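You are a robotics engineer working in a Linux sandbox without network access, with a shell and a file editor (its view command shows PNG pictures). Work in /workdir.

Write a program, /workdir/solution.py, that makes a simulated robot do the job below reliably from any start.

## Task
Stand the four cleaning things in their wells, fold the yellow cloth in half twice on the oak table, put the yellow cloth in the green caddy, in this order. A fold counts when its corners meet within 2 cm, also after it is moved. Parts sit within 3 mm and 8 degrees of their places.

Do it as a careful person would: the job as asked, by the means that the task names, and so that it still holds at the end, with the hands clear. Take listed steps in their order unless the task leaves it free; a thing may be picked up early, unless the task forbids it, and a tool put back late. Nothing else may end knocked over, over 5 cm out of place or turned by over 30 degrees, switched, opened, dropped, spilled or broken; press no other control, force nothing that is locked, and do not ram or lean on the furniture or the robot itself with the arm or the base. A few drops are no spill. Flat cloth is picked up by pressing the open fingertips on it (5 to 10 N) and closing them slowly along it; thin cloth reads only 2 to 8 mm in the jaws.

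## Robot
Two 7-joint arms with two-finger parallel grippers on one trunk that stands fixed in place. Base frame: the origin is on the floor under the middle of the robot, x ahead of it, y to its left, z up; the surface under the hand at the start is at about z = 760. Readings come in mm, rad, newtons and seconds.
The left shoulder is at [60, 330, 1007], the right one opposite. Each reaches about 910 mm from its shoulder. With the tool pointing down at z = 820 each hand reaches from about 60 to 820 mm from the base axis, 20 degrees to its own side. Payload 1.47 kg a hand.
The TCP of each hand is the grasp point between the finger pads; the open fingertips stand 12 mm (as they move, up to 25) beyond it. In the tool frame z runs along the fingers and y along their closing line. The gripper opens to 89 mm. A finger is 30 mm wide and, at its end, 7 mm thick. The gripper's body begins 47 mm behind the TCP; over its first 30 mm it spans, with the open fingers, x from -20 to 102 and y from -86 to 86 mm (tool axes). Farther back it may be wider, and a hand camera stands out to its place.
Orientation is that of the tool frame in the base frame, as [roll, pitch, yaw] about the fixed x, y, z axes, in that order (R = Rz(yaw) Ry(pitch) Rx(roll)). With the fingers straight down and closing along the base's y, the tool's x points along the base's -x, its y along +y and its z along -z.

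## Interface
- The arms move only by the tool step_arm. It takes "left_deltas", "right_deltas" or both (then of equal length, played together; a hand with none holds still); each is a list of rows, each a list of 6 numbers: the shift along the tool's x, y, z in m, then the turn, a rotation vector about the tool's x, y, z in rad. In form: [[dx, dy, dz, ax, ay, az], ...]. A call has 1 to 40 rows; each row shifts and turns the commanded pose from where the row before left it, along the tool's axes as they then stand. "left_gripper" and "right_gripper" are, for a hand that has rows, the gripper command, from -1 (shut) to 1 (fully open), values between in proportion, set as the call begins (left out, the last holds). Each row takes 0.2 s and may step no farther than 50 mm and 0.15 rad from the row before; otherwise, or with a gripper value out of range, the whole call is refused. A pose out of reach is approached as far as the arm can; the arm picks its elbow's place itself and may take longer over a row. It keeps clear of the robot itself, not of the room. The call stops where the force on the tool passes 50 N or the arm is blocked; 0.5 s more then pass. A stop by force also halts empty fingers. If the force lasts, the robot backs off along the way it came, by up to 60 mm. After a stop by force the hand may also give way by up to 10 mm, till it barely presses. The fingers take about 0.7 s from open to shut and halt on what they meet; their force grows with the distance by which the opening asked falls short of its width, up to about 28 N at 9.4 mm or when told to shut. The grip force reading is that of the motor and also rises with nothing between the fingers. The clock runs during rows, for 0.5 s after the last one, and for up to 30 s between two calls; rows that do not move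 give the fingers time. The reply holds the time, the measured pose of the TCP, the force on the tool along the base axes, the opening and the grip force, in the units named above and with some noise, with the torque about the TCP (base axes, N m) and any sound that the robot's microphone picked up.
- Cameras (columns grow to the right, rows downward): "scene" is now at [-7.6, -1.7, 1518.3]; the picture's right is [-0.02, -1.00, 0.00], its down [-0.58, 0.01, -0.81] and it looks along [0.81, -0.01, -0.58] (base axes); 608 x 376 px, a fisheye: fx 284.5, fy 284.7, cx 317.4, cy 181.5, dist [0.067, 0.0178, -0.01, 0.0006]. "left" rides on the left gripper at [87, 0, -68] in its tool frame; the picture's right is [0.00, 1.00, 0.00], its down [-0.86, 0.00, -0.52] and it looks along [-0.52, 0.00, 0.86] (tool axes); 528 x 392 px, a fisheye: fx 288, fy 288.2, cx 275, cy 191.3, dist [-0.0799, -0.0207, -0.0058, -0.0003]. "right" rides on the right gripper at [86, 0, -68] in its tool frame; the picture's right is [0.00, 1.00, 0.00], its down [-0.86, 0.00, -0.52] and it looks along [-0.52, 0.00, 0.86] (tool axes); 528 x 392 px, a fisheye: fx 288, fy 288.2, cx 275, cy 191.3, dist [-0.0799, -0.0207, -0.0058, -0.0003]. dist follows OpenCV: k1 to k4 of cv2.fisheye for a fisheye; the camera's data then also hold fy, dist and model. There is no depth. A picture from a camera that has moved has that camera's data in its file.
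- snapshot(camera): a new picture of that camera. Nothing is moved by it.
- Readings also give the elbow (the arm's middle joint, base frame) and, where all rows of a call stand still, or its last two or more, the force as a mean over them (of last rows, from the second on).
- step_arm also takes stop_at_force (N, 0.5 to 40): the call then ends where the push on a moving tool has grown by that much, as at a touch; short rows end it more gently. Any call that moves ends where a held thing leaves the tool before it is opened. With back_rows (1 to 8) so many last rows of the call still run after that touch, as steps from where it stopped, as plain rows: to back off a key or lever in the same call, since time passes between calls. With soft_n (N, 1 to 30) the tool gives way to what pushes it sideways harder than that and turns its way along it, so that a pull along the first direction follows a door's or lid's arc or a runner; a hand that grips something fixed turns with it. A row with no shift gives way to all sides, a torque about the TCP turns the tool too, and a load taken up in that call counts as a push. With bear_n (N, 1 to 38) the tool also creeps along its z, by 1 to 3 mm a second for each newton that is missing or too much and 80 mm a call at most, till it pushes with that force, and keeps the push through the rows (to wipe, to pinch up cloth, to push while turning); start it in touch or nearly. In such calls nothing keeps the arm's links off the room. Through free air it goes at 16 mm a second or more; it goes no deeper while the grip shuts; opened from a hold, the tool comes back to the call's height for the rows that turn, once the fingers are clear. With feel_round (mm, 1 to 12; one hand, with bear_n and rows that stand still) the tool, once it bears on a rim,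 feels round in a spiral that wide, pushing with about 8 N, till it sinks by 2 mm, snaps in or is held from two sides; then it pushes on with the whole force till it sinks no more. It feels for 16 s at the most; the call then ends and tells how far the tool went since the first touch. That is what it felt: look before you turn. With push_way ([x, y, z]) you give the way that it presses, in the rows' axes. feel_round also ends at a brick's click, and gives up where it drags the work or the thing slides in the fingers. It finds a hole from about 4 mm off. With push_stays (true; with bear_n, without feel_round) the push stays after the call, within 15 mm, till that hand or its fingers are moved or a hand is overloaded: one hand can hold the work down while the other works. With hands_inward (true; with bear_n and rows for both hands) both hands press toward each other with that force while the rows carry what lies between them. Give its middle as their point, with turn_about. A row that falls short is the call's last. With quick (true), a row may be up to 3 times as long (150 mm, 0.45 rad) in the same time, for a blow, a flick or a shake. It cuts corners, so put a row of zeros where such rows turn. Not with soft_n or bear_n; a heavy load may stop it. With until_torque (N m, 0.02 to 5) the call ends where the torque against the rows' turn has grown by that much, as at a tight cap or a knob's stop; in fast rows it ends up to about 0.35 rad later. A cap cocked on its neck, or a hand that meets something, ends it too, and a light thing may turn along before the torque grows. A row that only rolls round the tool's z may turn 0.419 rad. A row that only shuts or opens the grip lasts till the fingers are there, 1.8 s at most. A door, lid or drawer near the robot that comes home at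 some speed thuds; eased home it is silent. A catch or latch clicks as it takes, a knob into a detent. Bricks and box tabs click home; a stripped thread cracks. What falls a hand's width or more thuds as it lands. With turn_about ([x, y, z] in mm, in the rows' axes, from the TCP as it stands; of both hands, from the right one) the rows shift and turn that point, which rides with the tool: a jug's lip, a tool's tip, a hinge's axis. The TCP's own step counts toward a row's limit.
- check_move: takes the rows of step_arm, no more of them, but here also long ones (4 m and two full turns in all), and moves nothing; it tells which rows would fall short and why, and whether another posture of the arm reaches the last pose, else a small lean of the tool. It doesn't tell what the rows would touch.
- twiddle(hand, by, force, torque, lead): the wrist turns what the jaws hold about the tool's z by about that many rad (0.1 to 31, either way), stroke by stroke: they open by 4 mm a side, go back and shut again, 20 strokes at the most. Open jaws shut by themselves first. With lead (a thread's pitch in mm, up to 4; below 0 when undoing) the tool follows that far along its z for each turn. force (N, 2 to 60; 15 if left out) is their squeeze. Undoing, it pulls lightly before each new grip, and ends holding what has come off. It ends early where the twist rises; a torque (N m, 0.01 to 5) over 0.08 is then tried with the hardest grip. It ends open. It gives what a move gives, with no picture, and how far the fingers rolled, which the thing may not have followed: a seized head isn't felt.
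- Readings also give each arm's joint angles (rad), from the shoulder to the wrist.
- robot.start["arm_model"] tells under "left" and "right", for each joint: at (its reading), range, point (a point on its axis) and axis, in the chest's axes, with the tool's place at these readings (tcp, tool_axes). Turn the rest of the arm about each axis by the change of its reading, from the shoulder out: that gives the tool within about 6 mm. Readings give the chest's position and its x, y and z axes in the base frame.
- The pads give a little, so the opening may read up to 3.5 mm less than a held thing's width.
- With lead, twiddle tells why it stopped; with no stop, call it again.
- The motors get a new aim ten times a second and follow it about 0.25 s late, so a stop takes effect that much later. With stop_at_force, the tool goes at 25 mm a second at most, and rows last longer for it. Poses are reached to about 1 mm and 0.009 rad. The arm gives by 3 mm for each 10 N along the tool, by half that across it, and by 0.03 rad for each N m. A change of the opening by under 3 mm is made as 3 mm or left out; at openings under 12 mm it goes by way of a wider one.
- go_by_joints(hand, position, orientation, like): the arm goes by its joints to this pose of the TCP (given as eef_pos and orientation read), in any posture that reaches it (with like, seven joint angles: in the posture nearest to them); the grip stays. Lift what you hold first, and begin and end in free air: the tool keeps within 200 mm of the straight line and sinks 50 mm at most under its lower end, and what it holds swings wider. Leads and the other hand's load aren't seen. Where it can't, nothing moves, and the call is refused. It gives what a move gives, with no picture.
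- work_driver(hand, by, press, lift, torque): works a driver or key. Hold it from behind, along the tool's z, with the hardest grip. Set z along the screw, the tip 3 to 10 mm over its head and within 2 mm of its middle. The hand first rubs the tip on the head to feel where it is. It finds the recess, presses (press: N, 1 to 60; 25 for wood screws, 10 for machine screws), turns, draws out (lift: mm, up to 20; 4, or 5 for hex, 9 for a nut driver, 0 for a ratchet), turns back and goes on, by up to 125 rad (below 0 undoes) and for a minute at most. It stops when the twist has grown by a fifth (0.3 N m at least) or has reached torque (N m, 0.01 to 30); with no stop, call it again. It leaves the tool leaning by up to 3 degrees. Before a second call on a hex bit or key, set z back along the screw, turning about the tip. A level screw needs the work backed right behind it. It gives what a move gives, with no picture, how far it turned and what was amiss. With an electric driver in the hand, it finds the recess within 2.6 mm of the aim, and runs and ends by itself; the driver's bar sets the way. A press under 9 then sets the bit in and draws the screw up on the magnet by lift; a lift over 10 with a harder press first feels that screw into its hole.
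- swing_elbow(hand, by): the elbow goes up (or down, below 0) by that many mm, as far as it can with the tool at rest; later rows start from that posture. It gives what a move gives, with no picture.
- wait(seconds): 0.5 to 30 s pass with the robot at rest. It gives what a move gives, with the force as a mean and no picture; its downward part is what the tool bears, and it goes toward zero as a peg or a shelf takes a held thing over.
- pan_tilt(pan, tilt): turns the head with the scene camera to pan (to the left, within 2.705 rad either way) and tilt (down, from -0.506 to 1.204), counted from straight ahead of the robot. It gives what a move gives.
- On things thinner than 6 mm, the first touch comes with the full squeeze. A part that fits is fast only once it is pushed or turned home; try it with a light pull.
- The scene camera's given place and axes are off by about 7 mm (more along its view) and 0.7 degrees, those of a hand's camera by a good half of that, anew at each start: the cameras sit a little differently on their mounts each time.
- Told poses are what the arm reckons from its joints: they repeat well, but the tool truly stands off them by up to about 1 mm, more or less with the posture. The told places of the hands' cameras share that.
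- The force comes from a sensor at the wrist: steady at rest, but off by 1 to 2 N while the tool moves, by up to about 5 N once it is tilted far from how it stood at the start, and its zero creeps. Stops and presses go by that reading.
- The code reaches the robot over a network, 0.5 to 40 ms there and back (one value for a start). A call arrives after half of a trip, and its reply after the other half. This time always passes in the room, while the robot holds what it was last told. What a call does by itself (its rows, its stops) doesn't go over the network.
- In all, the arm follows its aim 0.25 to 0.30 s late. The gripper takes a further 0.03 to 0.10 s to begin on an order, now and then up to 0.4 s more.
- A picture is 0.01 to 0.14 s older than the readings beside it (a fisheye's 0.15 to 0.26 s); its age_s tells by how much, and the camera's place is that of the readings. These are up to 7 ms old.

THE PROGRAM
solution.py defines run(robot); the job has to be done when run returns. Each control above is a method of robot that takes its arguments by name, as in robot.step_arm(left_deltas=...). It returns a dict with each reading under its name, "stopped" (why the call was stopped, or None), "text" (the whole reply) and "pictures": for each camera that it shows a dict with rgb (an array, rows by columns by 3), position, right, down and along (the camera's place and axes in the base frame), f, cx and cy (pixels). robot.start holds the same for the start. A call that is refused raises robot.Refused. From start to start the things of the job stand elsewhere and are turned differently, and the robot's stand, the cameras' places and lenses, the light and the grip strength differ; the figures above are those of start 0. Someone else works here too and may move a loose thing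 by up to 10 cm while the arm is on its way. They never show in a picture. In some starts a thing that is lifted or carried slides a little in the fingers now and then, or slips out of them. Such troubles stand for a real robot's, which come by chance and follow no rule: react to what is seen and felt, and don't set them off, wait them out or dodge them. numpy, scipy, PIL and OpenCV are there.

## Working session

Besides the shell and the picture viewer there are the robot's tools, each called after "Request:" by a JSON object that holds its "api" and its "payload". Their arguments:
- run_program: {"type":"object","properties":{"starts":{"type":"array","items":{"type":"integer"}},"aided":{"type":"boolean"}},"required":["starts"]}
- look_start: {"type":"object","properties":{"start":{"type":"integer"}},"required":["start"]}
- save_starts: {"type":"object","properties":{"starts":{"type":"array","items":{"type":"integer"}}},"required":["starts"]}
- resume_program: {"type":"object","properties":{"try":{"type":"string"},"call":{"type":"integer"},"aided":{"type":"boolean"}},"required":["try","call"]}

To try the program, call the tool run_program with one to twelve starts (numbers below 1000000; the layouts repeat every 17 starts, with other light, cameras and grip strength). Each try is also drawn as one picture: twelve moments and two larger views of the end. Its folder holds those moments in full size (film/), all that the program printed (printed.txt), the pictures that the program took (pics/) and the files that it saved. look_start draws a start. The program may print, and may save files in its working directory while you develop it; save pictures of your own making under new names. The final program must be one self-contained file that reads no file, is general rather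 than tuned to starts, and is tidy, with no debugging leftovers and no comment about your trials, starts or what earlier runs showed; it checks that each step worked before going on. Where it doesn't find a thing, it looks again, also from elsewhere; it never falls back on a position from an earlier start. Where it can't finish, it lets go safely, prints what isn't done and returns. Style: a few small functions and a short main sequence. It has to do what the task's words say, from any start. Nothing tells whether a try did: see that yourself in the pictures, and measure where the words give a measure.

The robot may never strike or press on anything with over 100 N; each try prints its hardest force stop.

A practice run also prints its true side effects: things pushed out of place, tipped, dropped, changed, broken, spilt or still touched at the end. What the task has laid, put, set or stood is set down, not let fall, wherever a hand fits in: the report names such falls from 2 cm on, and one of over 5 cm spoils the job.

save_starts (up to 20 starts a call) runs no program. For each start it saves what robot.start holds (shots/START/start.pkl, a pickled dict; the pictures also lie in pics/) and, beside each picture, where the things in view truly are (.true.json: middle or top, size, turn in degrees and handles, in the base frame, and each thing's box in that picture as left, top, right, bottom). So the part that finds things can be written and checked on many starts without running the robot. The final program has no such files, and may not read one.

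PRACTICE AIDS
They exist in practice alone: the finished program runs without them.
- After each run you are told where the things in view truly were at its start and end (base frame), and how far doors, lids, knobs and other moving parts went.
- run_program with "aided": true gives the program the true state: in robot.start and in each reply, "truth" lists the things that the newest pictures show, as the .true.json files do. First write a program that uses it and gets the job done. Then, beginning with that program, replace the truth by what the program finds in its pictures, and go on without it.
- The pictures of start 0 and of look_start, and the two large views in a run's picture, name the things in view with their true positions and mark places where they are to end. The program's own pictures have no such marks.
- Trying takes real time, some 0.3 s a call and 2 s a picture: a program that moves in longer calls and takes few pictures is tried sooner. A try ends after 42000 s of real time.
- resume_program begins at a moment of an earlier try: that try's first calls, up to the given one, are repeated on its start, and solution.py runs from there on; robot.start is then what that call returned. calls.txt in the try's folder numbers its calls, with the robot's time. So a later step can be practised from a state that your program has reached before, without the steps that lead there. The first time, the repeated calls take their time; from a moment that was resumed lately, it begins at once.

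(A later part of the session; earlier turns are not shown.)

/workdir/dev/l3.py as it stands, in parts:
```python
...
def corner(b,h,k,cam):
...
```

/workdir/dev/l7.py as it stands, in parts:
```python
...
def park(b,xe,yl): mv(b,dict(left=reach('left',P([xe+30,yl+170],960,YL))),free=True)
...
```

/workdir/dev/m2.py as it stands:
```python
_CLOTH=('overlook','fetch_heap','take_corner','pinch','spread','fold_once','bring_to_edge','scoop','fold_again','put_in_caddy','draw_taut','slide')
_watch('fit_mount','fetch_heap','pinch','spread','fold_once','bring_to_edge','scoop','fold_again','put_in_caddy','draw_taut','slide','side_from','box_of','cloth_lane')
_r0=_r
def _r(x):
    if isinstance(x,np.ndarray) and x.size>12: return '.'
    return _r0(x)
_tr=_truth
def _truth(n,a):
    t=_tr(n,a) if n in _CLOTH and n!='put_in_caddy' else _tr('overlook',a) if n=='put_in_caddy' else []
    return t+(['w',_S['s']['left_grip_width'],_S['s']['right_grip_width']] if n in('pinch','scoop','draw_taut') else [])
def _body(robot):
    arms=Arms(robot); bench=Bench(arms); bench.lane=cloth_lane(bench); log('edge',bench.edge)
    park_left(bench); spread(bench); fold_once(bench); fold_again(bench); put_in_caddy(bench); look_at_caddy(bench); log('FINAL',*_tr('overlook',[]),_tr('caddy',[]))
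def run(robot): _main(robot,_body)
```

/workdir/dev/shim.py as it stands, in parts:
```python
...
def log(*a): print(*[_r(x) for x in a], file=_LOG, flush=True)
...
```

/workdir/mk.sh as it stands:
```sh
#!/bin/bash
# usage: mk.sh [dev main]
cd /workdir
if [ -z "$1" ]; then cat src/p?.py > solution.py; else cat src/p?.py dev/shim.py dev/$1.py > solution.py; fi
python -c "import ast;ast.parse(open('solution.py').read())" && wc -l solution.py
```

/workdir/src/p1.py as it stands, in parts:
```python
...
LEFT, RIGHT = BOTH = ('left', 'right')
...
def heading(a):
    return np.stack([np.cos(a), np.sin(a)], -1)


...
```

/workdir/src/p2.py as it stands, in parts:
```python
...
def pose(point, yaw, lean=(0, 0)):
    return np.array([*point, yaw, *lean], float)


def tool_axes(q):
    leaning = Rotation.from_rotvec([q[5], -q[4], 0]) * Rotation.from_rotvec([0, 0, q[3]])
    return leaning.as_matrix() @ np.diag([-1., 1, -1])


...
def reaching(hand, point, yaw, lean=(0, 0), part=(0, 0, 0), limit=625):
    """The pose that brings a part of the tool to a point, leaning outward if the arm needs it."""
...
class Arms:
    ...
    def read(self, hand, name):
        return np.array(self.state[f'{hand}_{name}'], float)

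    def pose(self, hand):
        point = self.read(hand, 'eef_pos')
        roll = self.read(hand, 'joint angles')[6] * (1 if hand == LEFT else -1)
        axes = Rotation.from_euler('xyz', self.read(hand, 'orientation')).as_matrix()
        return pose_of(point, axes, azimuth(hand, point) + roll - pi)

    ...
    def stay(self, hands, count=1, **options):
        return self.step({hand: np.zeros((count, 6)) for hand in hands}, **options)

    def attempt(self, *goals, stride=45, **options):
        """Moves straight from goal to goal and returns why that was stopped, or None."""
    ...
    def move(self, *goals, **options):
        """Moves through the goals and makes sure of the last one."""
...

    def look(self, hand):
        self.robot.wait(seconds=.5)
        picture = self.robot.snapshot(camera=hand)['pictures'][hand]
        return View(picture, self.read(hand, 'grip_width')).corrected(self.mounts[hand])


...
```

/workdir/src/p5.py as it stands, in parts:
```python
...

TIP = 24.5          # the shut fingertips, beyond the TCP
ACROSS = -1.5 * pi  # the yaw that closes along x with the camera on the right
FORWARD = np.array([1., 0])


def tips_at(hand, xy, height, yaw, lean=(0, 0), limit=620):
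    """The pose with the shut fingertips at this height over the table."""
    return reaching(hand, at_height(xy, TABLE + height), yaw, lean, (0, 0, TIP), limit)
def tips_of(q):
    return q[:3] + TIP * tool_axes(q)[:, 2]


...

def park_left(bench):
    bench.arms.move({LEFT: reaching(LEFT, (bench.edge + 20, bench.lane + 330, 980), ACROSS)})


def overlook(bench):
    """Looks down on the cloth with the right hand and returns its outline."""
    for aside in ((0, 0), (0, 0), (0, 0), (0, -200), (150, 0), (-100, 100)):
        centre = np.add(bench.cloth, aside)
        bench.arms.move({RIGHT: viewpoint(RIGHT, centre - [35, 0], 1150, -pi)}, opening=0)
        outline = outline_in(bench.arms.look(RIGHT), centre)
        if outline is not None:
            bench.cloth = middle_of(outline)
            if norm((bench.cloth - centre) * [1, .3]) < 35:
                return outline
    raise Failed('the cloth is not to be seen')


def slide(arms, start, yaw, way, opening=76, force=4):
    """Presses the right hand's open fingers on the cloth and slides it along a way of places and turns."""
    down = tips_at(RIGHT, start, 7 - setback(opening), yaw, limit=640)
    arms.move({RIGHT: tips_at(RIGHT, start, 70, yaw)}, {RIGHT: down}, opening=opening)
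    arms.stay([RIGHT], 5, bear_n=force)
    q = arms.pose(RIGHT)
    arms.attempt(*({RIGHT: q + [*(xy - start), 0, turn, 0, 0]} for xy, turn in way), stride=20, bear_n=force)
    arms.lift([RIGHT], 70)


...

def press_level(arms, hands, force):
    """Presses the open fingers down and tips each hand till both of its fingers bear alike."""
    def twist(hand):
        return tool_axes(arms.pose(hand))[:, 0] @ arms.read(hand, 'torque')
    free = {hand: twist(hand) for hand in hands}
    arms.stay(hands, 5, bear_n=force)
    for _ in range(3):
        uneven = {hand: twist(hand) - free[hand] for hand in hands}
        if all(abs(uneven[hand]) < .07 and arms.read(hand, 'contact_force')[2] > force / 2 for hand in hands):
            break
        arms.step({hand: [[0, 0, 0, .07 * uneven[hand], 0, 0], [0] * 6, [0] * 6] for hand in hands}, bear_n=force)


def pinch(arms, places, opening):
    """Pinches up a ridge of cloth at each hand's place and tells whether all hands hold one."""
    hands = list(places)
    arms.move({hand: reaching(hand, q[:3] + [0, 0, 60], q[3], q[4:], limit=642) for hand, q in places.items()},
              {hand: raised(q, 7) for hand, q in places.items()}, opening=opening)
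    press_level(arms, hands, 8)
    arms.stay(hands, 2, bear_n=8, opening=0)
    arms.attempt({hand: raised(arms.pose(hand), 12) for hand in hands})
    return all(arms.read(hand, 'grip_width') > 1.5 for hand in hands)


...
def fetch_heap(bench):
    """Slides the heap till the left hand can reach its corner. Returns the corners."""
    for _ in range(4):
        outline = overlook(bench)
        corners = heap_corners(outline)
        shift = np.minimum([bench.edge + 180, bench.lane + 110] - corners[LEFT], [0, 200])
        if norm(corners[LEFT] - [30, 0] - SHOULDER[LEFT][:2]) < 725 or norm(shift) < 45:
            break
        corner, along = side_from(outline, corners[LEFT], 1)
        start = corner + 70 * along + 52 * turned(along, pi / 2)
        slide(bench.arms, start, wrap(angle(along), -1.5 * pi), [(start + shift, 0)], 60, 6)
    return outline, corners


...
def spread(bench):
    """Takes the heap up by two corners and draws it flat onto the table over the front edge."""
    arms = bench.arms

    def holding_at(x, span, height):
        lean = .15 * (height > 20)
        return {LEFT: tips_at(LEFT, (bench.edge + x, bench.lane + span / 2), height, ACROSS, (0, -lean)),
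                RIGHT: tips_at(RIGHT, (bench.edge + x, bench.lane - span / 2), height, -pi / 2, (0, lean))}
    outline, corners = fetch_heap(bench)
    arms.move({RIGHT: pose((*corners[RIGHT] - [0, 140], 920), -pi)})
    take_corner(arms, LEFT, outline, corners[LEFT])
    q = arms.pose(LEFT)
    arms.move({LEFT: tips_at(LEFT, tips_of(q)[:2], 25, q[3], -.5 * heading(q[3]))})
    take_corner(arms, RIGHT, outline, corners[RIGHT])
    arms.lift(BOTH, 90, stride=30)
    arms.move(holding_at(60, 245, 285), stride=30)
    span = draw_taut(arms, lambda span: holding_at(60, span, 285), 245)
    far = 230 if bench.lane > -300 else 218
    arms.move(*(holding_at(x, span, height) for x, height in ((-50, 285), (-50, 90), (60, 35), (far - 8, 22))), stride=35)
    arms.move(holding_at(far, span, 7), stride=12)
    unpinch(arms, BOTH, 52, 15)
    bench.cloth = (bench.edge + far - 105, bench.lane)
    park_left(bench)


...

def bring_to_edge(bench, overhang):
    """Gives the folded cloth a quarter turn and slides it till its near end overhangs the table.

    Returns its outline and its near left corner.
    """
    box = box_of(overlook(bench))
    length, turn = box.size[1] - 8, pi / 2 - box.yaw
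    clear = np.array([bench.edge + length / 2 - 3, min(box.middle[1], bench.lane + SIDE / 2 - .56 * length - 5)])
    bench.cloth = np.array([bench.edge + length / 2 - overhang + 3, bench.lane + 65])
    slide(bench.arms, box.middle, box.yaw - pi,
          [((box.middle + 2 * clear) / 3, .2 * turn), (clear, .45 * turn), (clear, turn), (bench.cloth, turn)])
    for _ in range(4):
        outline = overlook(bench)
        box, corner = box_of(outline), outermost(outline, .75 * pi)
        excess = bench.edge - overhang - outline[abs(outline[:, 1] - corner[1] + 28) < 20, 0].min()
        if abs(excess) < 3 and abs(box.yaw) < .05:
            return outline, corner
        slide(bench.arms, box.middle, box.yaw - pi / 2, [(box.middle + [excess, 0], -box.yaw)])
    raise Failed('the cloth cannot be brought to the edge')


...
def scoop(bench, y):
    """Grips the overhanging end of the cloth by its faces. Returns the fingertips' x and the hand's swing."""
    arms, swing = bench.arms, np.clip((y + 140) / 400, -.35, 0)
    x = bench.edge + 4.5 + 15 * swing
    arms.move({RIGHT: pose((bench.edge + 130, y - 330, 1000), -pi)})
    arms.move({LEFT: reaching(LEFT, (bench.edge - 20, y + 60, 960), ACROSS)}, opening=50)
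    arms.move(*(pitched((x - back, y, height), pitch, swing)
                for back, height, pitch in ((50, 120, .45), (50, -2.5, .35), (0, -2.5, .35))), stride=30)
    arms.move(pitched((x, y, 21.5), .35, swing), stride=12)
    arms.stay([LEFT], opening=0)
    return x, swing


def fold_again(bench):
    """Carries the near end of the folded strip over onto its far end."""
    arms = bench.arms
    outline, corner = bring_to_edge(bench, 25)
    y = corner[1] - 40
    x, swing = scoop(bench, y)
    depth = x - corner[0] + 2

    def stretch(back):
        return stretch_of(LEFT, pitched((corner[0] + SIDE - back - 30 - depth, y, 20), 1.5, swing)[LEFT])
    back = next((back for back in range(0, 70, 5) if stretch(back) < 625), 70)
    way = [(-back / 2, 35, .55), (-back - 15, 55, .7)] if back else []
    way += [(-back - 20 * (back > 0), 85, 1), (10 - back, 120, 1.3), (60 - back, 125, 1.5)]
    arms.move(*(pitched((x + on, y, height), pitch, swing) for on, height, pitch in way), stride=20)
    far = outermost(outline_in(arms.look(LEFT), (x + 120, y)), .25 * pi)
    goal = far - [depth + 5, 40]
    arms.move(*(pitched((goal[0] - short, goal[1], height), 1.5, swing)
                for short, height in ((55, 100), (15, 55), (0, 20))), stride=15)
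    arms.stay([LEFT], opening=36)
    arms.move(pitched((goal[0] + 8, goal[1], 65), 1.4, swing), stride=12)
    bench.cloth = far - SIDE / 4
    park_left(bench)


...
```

View /workdir/v/a.png

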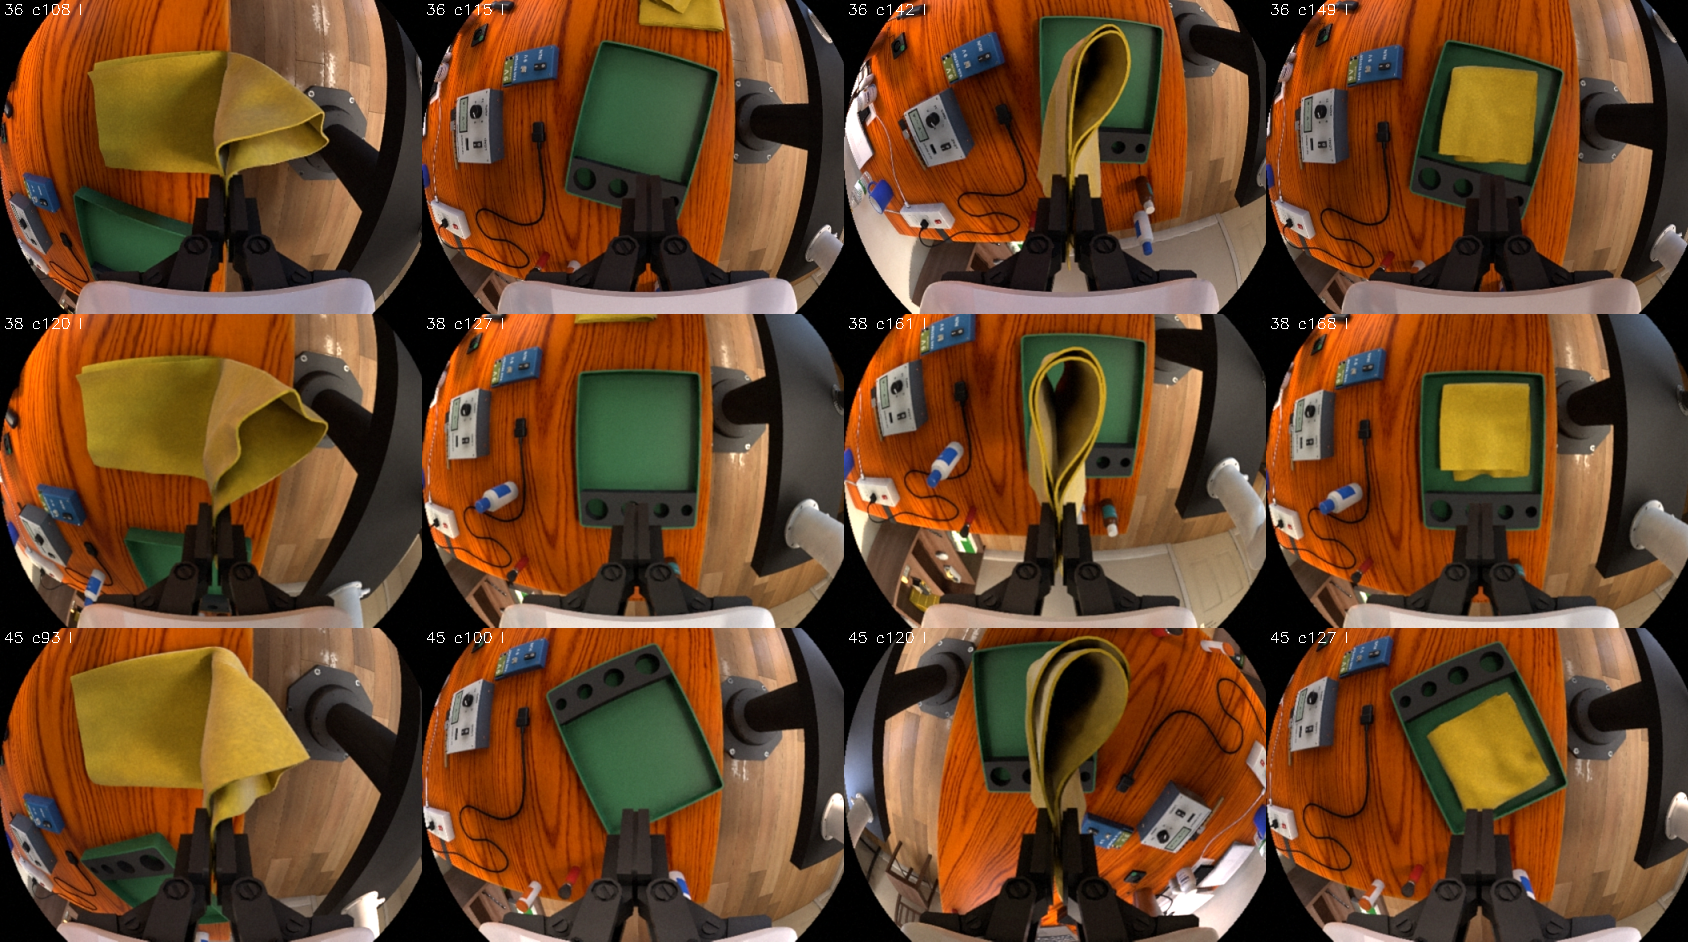

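```bash
cd /workdir; python - <<'E'
s=open('src/p2.py').read()
s=s.replace('''    def look(self, hand):''','''    def park(self, hand):
        """Takes a hand aside and gives its arm a posture that is far from the joints' ends."""
        q, joints = PARKED[hand]
        self.attempt({hand: q})
        orientation = Rotation.from_matrix(tool_axes(q)).as_euler('xyz').tolist()
        self.state = self.robot.go_by_joints(hand=hand, position=q[:3].tolist(), orientation=orientation, like=joints)

    def look(self, hand):''')
s=s.replace('''def tool_axes(q):''','''ACROSS = -1.5 * pi  # the yaw that closes along x with the camera on the right
PARKED = {LEFT: (pose((470, 130, 1000), ACROSS), [-.4, .2, .9, 1.8, -.1, 1.3, -1]),
          RIGHT: (pose((540, -560, 1000), -pi), [.3, .4, -.9, 1.6, .3, 1.3, -.6])}


def tool_axes(q):''')
open('src/p2.py','w').write(s)
s=open('src/p5.py').read()
s=s.replace("ACROSS = -1.5 * pi  # the yaw that closes along x with the camera on the right\nFORWARD = np.array([1., 0])\n","").replace("TIP = 24.5          #","TIP = 24.5  #")
s=s.replace('''def park_left(bench):
    bench.arms.move({LEFT: reaching(LEFT, (bench.edge + 20, bench.lane + 330, 980), ACROSS)})


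''','').replace("park_left(bench)","arms.park(LEFT)")
s=s.replace("centre - [35, 0], 1150","centre - [62, 0], 1160")
s=s.replace('''    arms.move({RIGHT: pose((bench.edge + 130, y - 330, 1000), -pi)})
''','''    arms.park(RIGHT)
''')
s=s.replace('''    arms.move({RIGHT: pose((*corners[RIGHT] - [0, 140], 920), -pi)})
''','''    arms.park(RIGHT)
''')
s=s.replace("way, opening=76, force=4):","way, opening=76):").replace("    arms.stay([RIGHT], 5, bear_n=force)\n","    press_level(arms, [RIGHT], 6)\n").replace("stride=20, bear_n=force)","stride=20, bear_n=6)").replace("[(start + shift, 0)], 60, 6)","[(start + shift, 0)], 60)")
a=s.index("def press_level"); b=s.index("def pinch(arms"); pl=s[a:b]; s=s[:a]+s[b:]; s=s.replace("def slide(",pl+"def slide(")
s=s.replace('''        if abs(excess) < 3 and abs(box.yaw) < .05:
            return outline, corner
        slide(bench.arms, box.middle, box.yaw - pi / 2, [(box.middle + [excess, 0], -box.yaw)])
''','''        if abs(excess) < 4 + attempt and abs(box.yaw) < .05 + .02 * attempt:
            return corner
        slide(bench.arms, box.middle, box.yaw - pi / 2, [(box.middle + [excess + np.clip(excess, -2, 2), 0], -1.1 * box.yaw)])
''').replace('''    for _ in range(4):
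        outline = overlook(bench)
        box, corner''','''    for attempt in range(6):
        outline = overlook(bench)
        box, corner''').replace("outline, corner = bring_to_edge(bench, 25)","corner = bring_to_edge(bench)").replace("def bring_to_edge(bench, overhang)","def bring_to_edge(bench)").replace("- overhang + 3","- OVERHANG").replace("- overhang -","- OVERHANG -").replace("Returns its outline and its near left corner.","Returns its near left corner.")
s=s.replace("TIP = 24.5  #","OVERHANG = 26  # enough to get a finger under, too little to droop\nTIP = 24.5  #")
s=s.replace("y = corner[1] - 40","y = corner[1] - 52").replace("goal = far - [depth + 5, 40]","goal = far - [depth + 7, 53]")
open('src/p5.py','w').write(s)
s=open('dev/m2.py').read()
s=s.replace("    park_left(bench); spread","    arms.park(LEFT); arms.park(RIGHT); log(arms.state['left_joint angles'],arms.state['right_joint angles']); spread")
s=s.replace("def _body","""_p=pinch
def pinch(arms,places,w):
    r=_p(arms,places,w)
    if len(places)==2:
        o=np.array(_T['yellow cloth']['own_corners'])[:,:2]
        for h,i,j in((LEFT,0,3),(RIGHT,1,2)):
            q=arms.pose(h); e=heading(q[3]+pi/2)*-1; e*=np.sign(e[0]); log('   legs',h,(o[i]-tips_of(q)[:2])@e,(o[j]-tips_of(q)[:2])@e,'lean',q[4:]); arms.look(h)
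    return r
def _body""")
open('dev/m2.py','w').write(s)
E
./mk.sh m2
```

```text
1005 solution.py
```

Request:
{"api": "run_program", "payload": {"starts": [35,37,39,40,41,42,43,45,46,48], "aided": true}}

```text
start 35: the program ran to its end; ended at 283 s after 168 calls; force stops 0; side effects: none; picture: runs/032_start35/film.png
truly, at the start (base frame, mm): green caddy middle [561.0, 137.0, 773.0], turned 74.0 degrees; screen spray middle [745.0, 388.0, 818.0], turned -130.0 degrees; alcohol bottle middle [471.0, 366.0, 805.0], turned 39.0 degrees; swab tube middle [521.0, 478.0, 804.0], turned 45.0 degrees; lens brush middle [592.0, 329.0, 805.0], turned -108.0 degrees; yellow cloth middle [640.0, -189.0, 777.0], its own corners [[630.0, -119.0, 775.0], [603.0, -195.0, 761.0], [634.0, -328.0, 761.0], [720.0, -107.0, 761.0]], 31% lying open; green caddy top [569.0, 165.0, 764.0], turned 74.0 degrees; fan tester switch middle [755.0, 58.0, 788.0], turned to -9.0 degrees (shut -9.0, open 9.0); fan tester middle [790.0, 50.0, 776.0], turned -90.0 degrees; fan tester battery middle [832.0, 50.0, 771.0], turned -90.0 degrees; mains connector middle [765.0, 174.0, 767.0], turned 0.0 degrees; current dial middle [877.0, 123.0, 825.0], turned to -0.0 degrees (shut 0.0, open 240.0)
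truly, at the end (base frame, mm): green caddy middle [561.0, 137.0, 773.0], turned 74.0 degrees; screen spray middle [745.0, 388.0, 818.0], turned -130.0 degrees; alcohol bottle middle [471.0, 366.0, 805.0], turned 39.0 degrees; swab tube middle [521.0, 478.0, 804.0], turned 45.0 degrees; lens brush middle [592.0, 329.0, 805.0], turned -108.0 degrees; yellow cloth middle [575.0, 163.0, 776.0], its own corners [[477.0, 115.0, 765.0], [663.0, 89.0, 791.0], [477.0, 121.0, 780.0], [475.0, 120.0, 768.0]], 25% lying open; oak table top [970.0, -320.0, 760.0], turned -90.0 degrees; green caddy top [569.0, 165.0, 764.0], turned 74.0 degrees; cover screw middle [615.0, -638.0, 799.0], turned -94.0 degrees; cover screw middle [655.0, -641.0, 799.0], turned -94.0 degrees; brick cover middle [630.0, -715.0, 797.0], turned -94.0 degrees; cross screwdriver middle [505.0, -730.0, 775.0], turned -88.0 degrees; grey power brick middle [630.0, -715.0, 777.0], turned -94.0 degrees; cover screw middle [605.0, -789.0, 799.0], turned -94.0 degrees; cover screw middle [645.0, -792.0, 799.0], turned -94.0 degrees; mains connector middle [765.0, 174.0, 767.0], turned 0.0 degrees
truly, parts that move: fan tester switch turns from -9 (shut) to 9 (open) degrees: -9 at the start, -9 to -9 on the way, -9 at the end; current dial turns from 0 (shut) to 240 (open) degrees: -0 at the start, -0 to -0 on the way, -0 at the end; load switch turns from -9 (shut) to 9 (open) degrees: -9 at the start, -9 to -9 on the way, -9 at the end; quiet fan rotor turns from 0 (shut) to 360 (open) degrees: 0 at the start, 0 to 0 on the way, 0 at the end; blower rotor turns from 0 (shut) to 360 (open) degrees: 0 at the start, 0 to 0 on the way, 0 at the end

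start 37: the program ran to its end; ended at 264 s after 159 calls; force stops 0; side effects: none; picture: runs/032_start37/film.png
truly, at the start (base frame, mm): green caddy middle [554.0, 147.0, 773.0], turned -94.0 degrees; screen spray middle [693.0, 365.0, 818.0], turned -27.0 degrees; alcohol bottle middle [568.0, 331.0, 805.0], turned 143.0 degrees; swab tube middle [456.0, 327.0, 804.0], turned -67.0 degrees; lens brush middle [595.0, 384.0, 805.0], turned -98.0 degrees; yellow cloth middle [502.0, -245.0, 777.0], its own corners [[535.0, -168.0, 771.0], [476.0, -237.0, 761.0], [454.0, -360.0, 761.0], [599.0, -231.0, 761.0]], 24% lying open; green caddy top [552.0, 118.0, 764.0], turned -94.0 degrees; fan tester switch middle [705.0, 8.0, 788.0], turned to -9.0 degrees (shut -9.0, open 9.0); fan tester middle [740.0, 0.0, 776.0], turned -90.0 degrees; mains connector middle [715.0, 123.0, 767.0], turned 0.0 degrees; fan tester battery middle [782.0, 0.0, 771.0], turned -90.0 degrees; current dial middle [827.0, 73.0, 825.0], turned to -0.0 degrees (shut 0.0, open 240.0)
truly, at the end (base frame, mm): green caddy middle [554.0, 147.0, 773.0], turned -94.0 degrees; screen spray middle [693.0, 365.0, 818.0], turned -27.0 degrees; alcohol bottle middle [568.0, 331.0, 805.0], turned 143.0 degrees; swab tube middle [456.0, 327.0, 804.0], turned -67.0 degrees; lens brush middle [595.0, 384.0, 805.0], turned -98.0 degrees; yellow cloth middle [551.0, 114.0, 772.0], its own corners [[494.0, 180.0, 772.0], [481.0, 186.0, 765.0], [494.0, 196.0, 765.0], [491.0, 177.0, 769.0]], 25% lying open; oak table top [920.0, -370.0, 760.0], turned -90.0 degrees; green caddy top [552.0, 118.0, 764.0], turned -94.0 degrees; cover screw middle [565.0, -688.0, 799.0], turned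 -94.0 degrees; cover screw middle [605.0, -691.0, 799.0], turned -94.0 degrees; brick cover middle [580.0, -765.0, 797.0], turned -94.0 degrees; parts dish middle [715.0, -540.0, 770.0], turned -90.0 degrees; mains connector middle [715.0, 123.0, 767.0], turned 0.0 degrees; grey power brick middle [580.0, -765.0, 777.0], turned -94.0 degrees; cross screwdriver middle [455.0, -780.0, 775.0], turned -88.0 degrees; fan tester switch middle [705.0, 8.0, 788.0], turned to -9.0 degrees (shut -9.0, open 9.0)
truly, parts that move: fan tester switch turns from -9 (shut) to 9 (open) degrees: -9 at the start, -9 to -9 on the way, -9 at the end; current dial turns from 0 (shut) to 240 (open) degrees: -0 at the start, -0 to -0 on the way, -0 at the end; load switch turns from -9 (shut) to 9 (open) degrees: -9 at the start, -9 to -9 on the way, -9 at the end; quiet fan rotor turns from 0 (shut) to 360 (open) degrees: 0 at the start, 0 to 0 on the way, 0 at the end; blower rotor turns from 0 (shut) to 360 (open) degrees: 0 at the start, 0 to 0 on the way, 0 at the end

start 39: the program ran to its end; ended at 248 s after 146 calls; force stops 0; side effects: none; picture: runs/032_start39/film.png
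truly, at the start (base frame, mm): green caddy middle [532.0, 247.0, 773.0], turned -172.0 degrees; screen spray middle [577.0, 442.0, 818.0], turned 170.0 degrees; alcohol bottle middle [723.0, 473.0, 805.0], turned -3.0 degrees; swab tube middle [482.0, 467.0, 804.0], turned 84.0 degrees; lens brush middle [716.0, 394.0, 805.0], turned -84.0 degrees; yellow cloth middle [547.0, -99.0, 777.0], its own corners [[581.0, -36.0, 768.0], [516.0, -81.0, 761.0], [515.0, -222.0, 761.0], [649.0, -79.0, 762.0]], 25% lying open; green caddy top [503.0, 243.0, 764.0], turned -172.0 degrees
truly, at the end (base frame, mm): green caddy middle [532.0, 247.0, 773.0], turned -172.0 degrees; screen spray middle [577.0, 442.0, 818.0], turned 170.0 degrees; alcohol bottle middle [723.0, 473.0, 805.0], turned -3.0 degrees; swab tube middle [482.0, 467.0, 804.0], turned 84.0 degrees; lens brush middle [716.0, 394.0, 805.0], turned -84.0 degrees; yellow cloth middle [490.0, 240.0, 775.0], its own corners [[424.0, 296.0, 777.0], [418.0, 299.0, 765.0], [416.0, 305.0, 767.0], [422.0, 290.0, 768.0]], 23% lying open; green caddy top [503.0, 243.0, 764.0], turned -172.0 degrees; cover screw middle [565.0, -638.0, 799.0], turned -94.0 degrees; cover screw middle [605.0, -641.0, 799.0], turned -94.0 degrees; brick cover middle [580.0, -715.0, 797.0], turned -94.0 degrees; grey power brick middle [580.0, -715.0, 777.0], turned -94.0 degrees; cross screwdriver middle [455.0, -730.0, 775.0], turned -88.0 degrees; parts dish middle [715.0, -490.0, 770.0], turned -90.0 degrees; cover screw middle [555.0, -789.0, 799.0], turned -94.0 degrees; cover screw middle [595.0, -792.0, 799.0], turned -94.0 degrees; mains connector middle [715.0, 174.0, 767.0], turned 0.0 degrees
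truly, parts that move: fan tester switch turns from -9 (shut) to 9 (open) degrees: -9 at the start, -9 to -9 on the way, -9 at the end; current dial turns from 0 (shut) to 240 (open) degrees: -0 at the start, -0 to -0 on the way, -0 at the end; load switch turns from -9 (shut) to 9 (open) degrees: -9 at the start, -9 to -9 on the way, -9 at the end; quiet fan rotor turns from 0 (shut) to 360 (open) degrees: 0 at the start, 0 to 0 on the way, 0 at the end; blower rotor turns from 0 (shut) to 360 (open) degrees: 0 at the start, 0 to 0 on the way, 0 at the end

start 40: the program ran to its end; ended at 263 s after 153 calls; force stops 0; side effects: none; picture: runs/032_start40/film.png
truly, at the start (base frame, mm): green caddy middle [534.0, 80.0, 773.0], turned -98.0 degrees; screen spray middle [402.0, 386.0, 818.0], turned -33.0 degrees; alcohol bottle middle [500.0, 369.0, 805.0], turned 42.0 degrees; swab tube middle [550.0, 303.0, 804.0], turned 35.0 degrees; lens brush middle [695.0, 321.0, 805.0], turned -124.0 degrees; yellow cloth middle [468.0, -270.0, 774.0], its own corners [[473.0, -204.0, 768.0], [436.0, -271.0, 761.0], [483.0, -402.0, 761.0], [534.0, -187.0, 761.0]], 27% lying open; green caddy top [529.0, 51.0, 764.0], turned -98.0 degrees; fan tester switch middle [705.0, -42.0, 788.0], turned to -9.0 degrees (shut -9.0, open 9.0)
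truly, at the end (base frame, mm): green caddy middle [534.0, 80.0, 773.0], turned -98.0 degrees; screen spray middle [402.0, 386.0, 818.0], turned -33.0 degrees; alcohol bottle middle [500.0, 369.0, 805.0], turned 42.0 degrees; swab tube middle [550.0, 303.0, 804.0], turned 35.0 degrees; lens brush middle [695.0, 321.0, 805.0], turned -124.0 degrees; yellow cloth middle [519.0, 53.0, 773.0], its own corners [[475.0, 129.0, 772.0], [463.0, 129.0, 765.0], [458.0, 136.0, 766.0], [471.0, 131.0, 769.0]], 25% lying open; oak table top [920.0, -420.0, 760.0], turned -90.0 degrees; green caddy top [529.0, 51.0, 764.0], turned -98.0 degrees; cover screw middle [565.0, -738.0, 799.0], turned -94.0 degrees; cover screw middle [605.0, -741.0, 799.0], turned -94.0 degrees; parts dish middle [715.0, -590.0, 770.0], turned -90.0 degrees; mains connector middle [715.0, 73.0, 767.0], turned 0.0 degrees; brick cover middle [580.0, -815.0, 797.0], turned -94.0 degrees; fan tester switch middle [705.0, -42.0, 788.0], turned to -9.0 degrees (shut -9.0, open 9.0); grey power brick middle [580.0, -815.0, 777.0], turned -94.0 degrees; cross screwdriver middle [455.0, -830.0, 775.0], turned -88.0 degrees
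truly, parts that move: fan tester switch turns from -9 (shut) to 9 (open) degrees: -9 at the start, -9 to -9 on the way, -9 at the end; load switch turns from -9 (shut) to 9 (open) degrees: -9 at the start, -9 to -9 on the way, -9 at the end; current dial turns from 0 (shut) to 240 (open) degrees: -0 at the start, -0 to -0 on the way, -0 at the end; blower rotor turns from 0 (shut) to 360 (open) degrees: 0 at the start, 0 to 0 on the way, 0 at the end

start 41: the program ran to its end; ended at 105 s after 73 calls; force stops 0; side effects: cc cloth is still touched; picture: runs/032_start41/film.png
truly, at the start (base frame, mm): green caddy middle [597.0, 51.0, 773.0], turned -94.0 degrees; screen spray middle [697.0, 237.0, 818.0], turned 176.0 degrees; alcohol bottle middle [568.0, 318.0, 805.0], turned 33.0 degrees; swab tube middle [778.0, 268.0, 804.0], turned -141.0 degrees; lens brush middle [610.0, 215.0, 805.0], turned -107.0 degrees; yellow cloth middle [598.0, -306.0, 774.0], its own corners [[617.0, -236.0, 761.0], [557.0, -301.0, 761.0], [596.0, -440.0, 761.0], [692.0, -270.0, 761.0]], 25% lying open; green caddy top [595.0, 22.0, 764.0], turned -94.0 degrees
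truly, at the end (base frame, mm): green caddy middle [597.0, 51.0, 773.0], turned -94.0 degrees; screen spray middle [697.0, 237.0, 818.0], turned 176.0 degrees; alcohol bottle middle [568.0, 318.0, 805.0], turned 33.0 degrees; swab tube middle [778.0, 268.0, 804.0], turned -141.0 degrees; lens brush middle [610.0, 215.0, 805.0], turned -107.0 degrees; yellow cloth middle [485.0, -134.0, 883.0], its own corners [[542.0, -92.0, 799.0], [473.0, -195.0, 761.0], [508.0, -98.0, 810.0], [503.0, -91.0, 1031.0]], 17% lying open; green caddy top [595.0, 22.0, 764.0], turned -94.0 degrees; fan tester switch middle [755.0, -42.0, 788.0], turned to -9.0 degrees (shut -9.0, open 9.0); fan tester middle [790.0, -50.0, 776.0], turned -90.0 degrees; mains connector middle [765.0, 73.0, 767.0], turned 0.0 degrees; parts dish middle [765.0, -590.0, 770.0], turned -90.0 degrees
truly, parts that move: load switch turns from -9 (shut) to 9 (open) degrees: -9 at the start, -9 to -9 on the way, -9 at the end; fan tester switch turns from -9 (shut) to 9 (open) degrees: -9 at the start, -9 to -9 on the way, -9 at the end; current dial turns from 0 (shut) to 240 (open) degrees: -0 at the start, -0 to -0 on the way, -0 at the end; blower rotor turns from 0 (shut) to 360 (open) degrees: 0 at the start, 0 to 0 on the way, 0 at the end

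start 42: the program ran to its end; ended at 271 s after 159 calls; force stops 0; side effects: none; picture: runs/032_start42/film.png
truly, at the start (base frame, mm): green caddy middle [640.0, 100.0, 773.0], turned -86.0 degrees; screen spray middle [625.0, 379.0, 818.0], turned 126.0 degrees; alcohol bottle middle [735.0, 457.0, 805.0], turned -103.0 degrees; swab tube middle [537.0, 500.0, 804.0], turned 22.0 degrees; lens brush middle [742.0, 324.0, 805.0], turned -67.0 degrees; yellow cloth middle [684.0, -161.0, 776.0], its own corners [[696.0, -92.0, 765.0], [648.0, -161.0, 761.0], [686.0, -289.0, 767.0], [781.0, -112.0, 761.0]], 25% lying open; green caddy top [642.0, 71.0, 764.0], turned -86.0 degrees
truly, at the end (base frame, mm): green caddy middle [663.0, 120.0, 773.0], turned -85.0 degrees; screen spray middle [625.0, 379.0, 818.0], turned 126.0 degrees; alcohol bottle middle [735.0, 457.0, 805.0], turned -103.0 degrees; swab tube middle [537.0, 500.0, 804.0], turned 22.0 degrees; lens brush middle [742.0, 324.0, 805.0], turned -67.0 degrees; yellow cloth middle [666.0, 90.0, 771.0], its own corners [[600.0, 149.0, 771.0], [591.0, 151.0, 765.0], [585.0, 154.0, 766.0], [599.0, 152.0, 769.0]], 25% lying open; oak table top [1020.0, -320.0, 760.0], turned -90.0 degrees; green caddy top [666.0, 91.0, 764.0], turned -85.0 degrees; cover screw middle [665.0, -638.0, 799.0], turned -94.0 degrees; cover screw middle [705.0, -641.0, 799.0], turned -94.0 degrees; cross screwdriver middle [555.0, -730.0, 775.0], turned -88.0 degrees; brick cover middle [680.0, -715.0, 797.0], turned -94.0 degrees; fan tester switch middle [805.0, 58.0, 788.0], turned to -9.0 degrees (shut -9.0, open 9.0); mains connector middle [815.0, 173.0, 767.0], turned 0.0 degrees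; grey power brick middle [680.0, -715.0, 777.0], turned -94.0 degrees; fan tester middle [841.0, 50.0, 776.0], turned -90.0 degrees
truly, parts that move: fan tester switch turns from -9 (shut) to 9 (open) degrees: -9 at the start, -9 to -9 on the way, -9 at the end; load switch turns from -9 (shut) to 9 (open) degrees: -9 at the start, -9 to -9 on the way, -9 at the end; current dial turns from 0 (shut) to 240 (open) degrees: -0 at the start, -0 to -0 on the way, -0 at the end; quiet fan rotor turns from 0 (shut) to 360 (open) degrees: 0 at the start, 0 to 0 on the way, 0 at the end

start 43: the program ran to its end; ended at 264 s after 159 calls; force stops 0; side effects: none; picture: runs/032_start43/film.png
truly, at the start (base frame, mm): green caddy middle [589.0, 88.0, 773.0], turned -104.0 degrees; screen spray middle [508.0, 404.0, 818.0], turned 110.0 degrees; alcohol bottle middle [564.0, 286.0, 805.0], turned -66.0 degrees; swab tube middle [493.0, 274.0, 804.0], turned 23.0 degrees; lens brush middle [748.0, 409.0, 805.0], turned -86.0 degrees; yellow cloth middle [632.0, -227.0, 776.0], its own corners [[601.0, -157.0, 761.0], [595.0, -242.0, 761.0], [652.0, -354.0, 775.0], [689.0, -143.0, 761.0]], 26% lying open; green caddy top [582.0, 60.0, 764.0], turned -104.0 degrees
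truly, at the end (base frame, mm): green caddy middle [588.0, 89.0, 773.0], turned -104.0 degrees; screen spray middle [508.0, 404.0, 818.0], turned 110.0 degrees; alcohol bottle middle [564.0, 286.0, 805.0], turned -66.0 degrees; swab tube middle [493.0, 274.0, 804.0], turned 23.0 degrees; lens brush middle [748.0, 409.0, 805.0], turned -86.0 degrees; yellow cloth middle [575.0, 56.0, 770.0], its own corners [[540.0, 139.0, 770.0], [507.0, 137.0, 765.0], [529.0, 147.0, 765.0], [541.0, 141.0, 768.0]], 26% lying open; oak table top [970.0, -370.0, 760.0], turned -90.0 degrees; green caddy top [581.0, 61.0, 764.0], turned -104.0 degrees; cover screw middle [615.0, -688.0, 799.0], turned -94.0 degrees; cover screw middle [655.0, -691.0, 799.0], turned -94.0 degrees; brick cover middle [630.0, -765.0, 797.0], turned -94.0 degrees; cross screwdriver middle [505.0, -780.0, 775.0], turned -88.0 degrees; fan tester switch middle [755.0, 8.0, 788.0], turned to -9.0 degrees (shut -9.0, open 9.0); mains connector middle [765.0, 123.0, 767.0], turned 0.0 degrees; grey power brick middle [630.0, -765.0, 777.0], turned -94.0 degrees; parts dish middle [765.0, -540.0, 770.0], turned -90.0 degrees
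truly, parts that move: fan tester switch turns from -9 (shut) to 9 (open) degrees: -9 at the start, -9 to -9 on the way, -9 at the end; current dial turns from 0 (shut) to 240 (open) degrees: -0 at the start, -0 to -0 on the way, -0 at the end; load switch turns from -9 (shut) to 9 (open) degrees: -9 at the start, -9 to -9 on the way, -9 at the end; quiet fan rotor turns from 0 (shut) to 360 (open) degrees: 0 at the start, 0 to 0 on the way, 0 at the end; blower rotor turns from 0 (shut) to 360 (open) degrees: 0 at the start, 0 to 0 on the way, 0 at the end

start 45: the program ran to its end; ended at 252 s after 148 calls; force stops 0; side effects: none; picture: runs/032_start45/film.png
truly, at the start (base frame, mm): green caddy middle [575.0, 162.0, 773.0], turned 114.0 degrees; screen spray middle [506.0, 408.0, 818.0], turned -118.0 degrees; alcohol bottle middle [600.0, 359.0, 805.0], turned -151.0 degrees; swab tube middle [781.0, 446.0, 804.0], turned 82.0 degrees; lens brush middle [683.0, 392.0, 805.0], turned -90.0 degrees; yellow cloth middle [594.0, -161.0, 776.0], its own corners [[600.0, -95.0, 771.0], [562.0, -157.0, 761.0], [595.0, -280.0, 761.0], [678.0, -93.0, 761.0]], 25% lying open; green caddy top [563.0, 189.0, 764.0], turned 114.0 degrees
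truly, at the end (base frame, mm): green caddy middle [575.0, 162.0, 773.0], turned 114.0 degrees; screen spray middle [506.0, 408.0, 818.0], turned -118.0 degrees; alcohol bottle middle [600.0, 359.0, 805.0], turned -151.0 degrees; swab tube middle [781.0, 446.0, 804.0], turned 82.0 degrees; lens brush middle [683.0, 392.0, 805.0], turned -90.0 degrees; yellow cloth middle [568.0, 191.0, 774.0], its own corners [[600.0, 140.0, 765.0], [515.0, 118.0, 771.0], [519.0, 100.0, 777.0], [525.0, 96.0, 773.0]], 25% lying open; green caddy top [563.0, 189.0, 764.0], turned 114.0 degrees; cover screw middle [615.0, -688.0, 799.0], turned -94.0 degrees; cover screw middle [655.0, -691.0, 799.0], turned -94.0 degrees; brick cover middle [630.0, -765.0, 797.0], turned -94.0 degrees; cross screwdriver middle [505.0, -780.0, 775.0], turned -88.0 degrees; grey power brick middle [630.0, -765.0, 777.0], turned -94.0 degrees; parts dish middle [765.0, -540.0, 770.0], turned -90.0 degrees; mains connector middle [765.0, 124.0, 767.0], turned 0.0 degrees; cover screw middle [605.0, -839.0, 799.0], turned -94.0 degrees; cover screw middle [645.0, -842.0, 799.0], turned -94.0 degrees
truly, parts that move: load switch turns from -9 (shut) to 9 (open) degrees: -9 at the start, -9 to -9 on the way, -9 at the end; fan tester switch turns from -9 (shut) to 9 (open) degrees: -9 at the start, -9 to -9 on the way, -9 at the end; current dial turns from 0 (shut) to 240 (open) degrees: -0 at the start, -0 to -0 on the way, -0 at the end

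start 46: the program ran to its end; ended at 298 s after 181 calls; force stops 0; side effects: none; picture: runs/032_start46/film.png
truly, at the start (base frame, mm): green caddy middle [568.0, -21.0, 773.0], turned -81.0 degrees; screen spray middle [751.0, 321.0, 818.0], turned 107.0 degrees; alcohol bottle middle [545.0, 352.0, 805.0], turned 34.0 degrees; swab tube middle [536.0, 206.0, 804.0], turned 127.0 degrees; lens brush middle [669.0, 215.0, 805.0], turned -100.0 degrees; yellow cloth middle [608.0, -329.0, 776.0], its own corners [[602.0, -260.0, 770.0], [571.0, -327.0, 761.0], [609.0, -451.0, 764.0], [700.0, -263.0, 761.0]], 27% lying open; green caddy top [573.0, -50.0, 764.0], turned -81.0 degrees; fan tester switch middle [755.0, -42.0, 788.0], turned to -9.0 degrees (shut -9.0, open 9.0)
truly, at the end (base frame, mm): green caddy middle [568.0, -21.0, 773.0], turned -81.0 degrees; screen spray middle [751.0, 321.0, 818.0], turned 107.0 degrees; alcohol bottle middle [545.0, 352.0, 805.0], turned 34.0 degrees; swab tube middle [536.0, 206.0, 804.0], turned 127.0 degrees; lens brush middle [669.0, 215.0, 805.0], turned -100.0 degrees; yellow cloth middle [578.0, -40.0, 775.0], its own corners [[499.0, 9.0, 774.0], [491.0, -52.0, 765.0], [479.0, -8.0, 765.0], [607.0, 23.0, 768.0]], 29% lying open; oak table top [970.0, -420.0, 760.0], turned -90.0 degrees; green caddy top [573.0, -50.0, 764.0], turned -81.0 degrees; cover screw middle [615.0, -738.0, 799.0], turned -94.0 degrees; cover screw middle [655.0, -741.0, 799.0], turned -94.0 degrees; fan tester switch middle [755.0, -42.0, 788.0], turned to -9.0 degrees (shut -9.0, open 9.0); parts dish middle [765.0, -590.0, 770.0], turned -90.0 degrees; mains connector middle [765.0, 74.0, 767.0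], turned 0.0 degrees; fan tester middle [790.0, -50.0, 776.0], turned -90.0 degrees; brick cover middle [630.0, -815.0, 797.0], turned -94.0 degrees; cross screwdriver middle [505.0, -830.0, 775.0], turned -88.0 degrees
truly, parts that move: fan tester switch turns from -9 (shut) to 9 (open) degrees: -9 at the start, -9 to -9 on the way, -9 at the end; load switch turns from -9 (shut) to 9 (open) degrees: -9 at the start, -9 to -9 on the way, -9 at the end; current dial turns from 0 (shut) to 240 (open) degrees: -0 at the start, -0 to -0 on the way, -0 at the end; blower rotor turns from 0 (shut) to 360 (open) degrees: 0 at the start, 0 to 0 on the way, 0 at the end

start 48: the program ran to its end; ended at 265 s after 167 calls; force stops 0; side effects: none; picture: runs/032_start48/film.png
truly, at the start (base frame, mm): green caddy middle [554.0, 6.0, 773.0], turned 180.0 degrees; screen spray middle [444.0, 238.0, 818.0], turned 29.0 degrees; alcohol bottle middle [561.0, 195.0, 805.0], turned -46.0 degrees; swab tube middle [701.0, 206.0, 804.0], turned 26.0 degrees; lens brush middle [645.0, 172.0, 805.0], turned -75.0 degrees; yellow cloth middle [550.0, -303.0, 774.0], its own corners [[583.0, -238.0, 767.0], [514.0, -280.0, 761.0], [488.0, -410.0, 761.0], [656.0, -278.0, 761.0]], 28% lying open; green caddy top [525.0, 6.0, 764.0], turned 180.0 degrees; fan tester switch middle [705.0, -142.0, 788.0], turned to -9.0 degrees (shut -9.0, open 9.0); fan tester middle [740.0, -150.0, 776.0], turned -90.0 degrees; mains connector middle [715.0, -27.0, 767.0], turned 0.0 degrees; fan tester battery middle [782.0, -150.0, 771.0], turned -90.0 degrees; current dial middle [827.0, -77.0, 825.0], turned to -0.0 degrees (shut 0.0, open 240.0)
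truly, at the end (base frame, mm): green caddy middle [554.0, 6.0, 773.0], turned 180.0 degrees; screen spray middle [444.0, 238.0, 818.0], turned 29.0 degrees; alcohol bottle middle [561.0, 195.0, 805.0], turned -46.0 degrees; swab tube middle [701.0, 206.0, 804.0], turned 26.0 degrees; lens brush middle [645.0, 172.0, 805.0], turned -75.0 degrees; yellow cloth middle [547.0, 15.0, 779.0], its own corners [[490.0, 70.0, 780.0], [474.0, 73.0, 765.0], [578.0, 96.0, 765.0], [611.0, 83.0, 765.0]], 28% lying open; oak table top [920.0, -520.0, 760.0], turned -90.0 degrees; green caddy top [525.0, 6.0, 764.0], turned 180.0 degrees; parts dish middle [715.0, -690.0, 770.0], turned -90.0 degrees; mains connector middle [715.0, -27.0, 767.0], turned 0.0 degrees; case screw middle [809.0, -543.0, 802.0], turned -62.0 degrees; cover screw middle [565.0, -838.0, 799.0], turned -94.0 degrees; cover screw middle [605.0, -841.0, 799.0], turned -94.0 degrees; fan tester switch middle [705.0, -142.0, 788.0], turned to -9.0 degrees (shut -9.0, open 9.0); load switch middle [829.0, -19.0, 818.0], turned to -9.0 degrees (shut -9.0, open 9.0); base cover middle [841.0, -469.0, 800.0], turned -94.0 degrees
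truly, parts that move: fan tester switch turns from -9 (shut) to 9 (open) degrees: -9 at the start, -9 to -9 on the way, -9 at the end; current dial turns from 0 (shut) to 240 (open) degrees: -0 at the start, -0 to -0 on the way, -0 at the end; load switch turns from -9 (shut) to 9 (open) degrees: -9 at the start, -9 to -9 on the way, -9 at the end; blower rotor turns from 0 (shut) to 360 (open) degrees: 0 at the start, 0 to 0 on the way, 0 at the end
```

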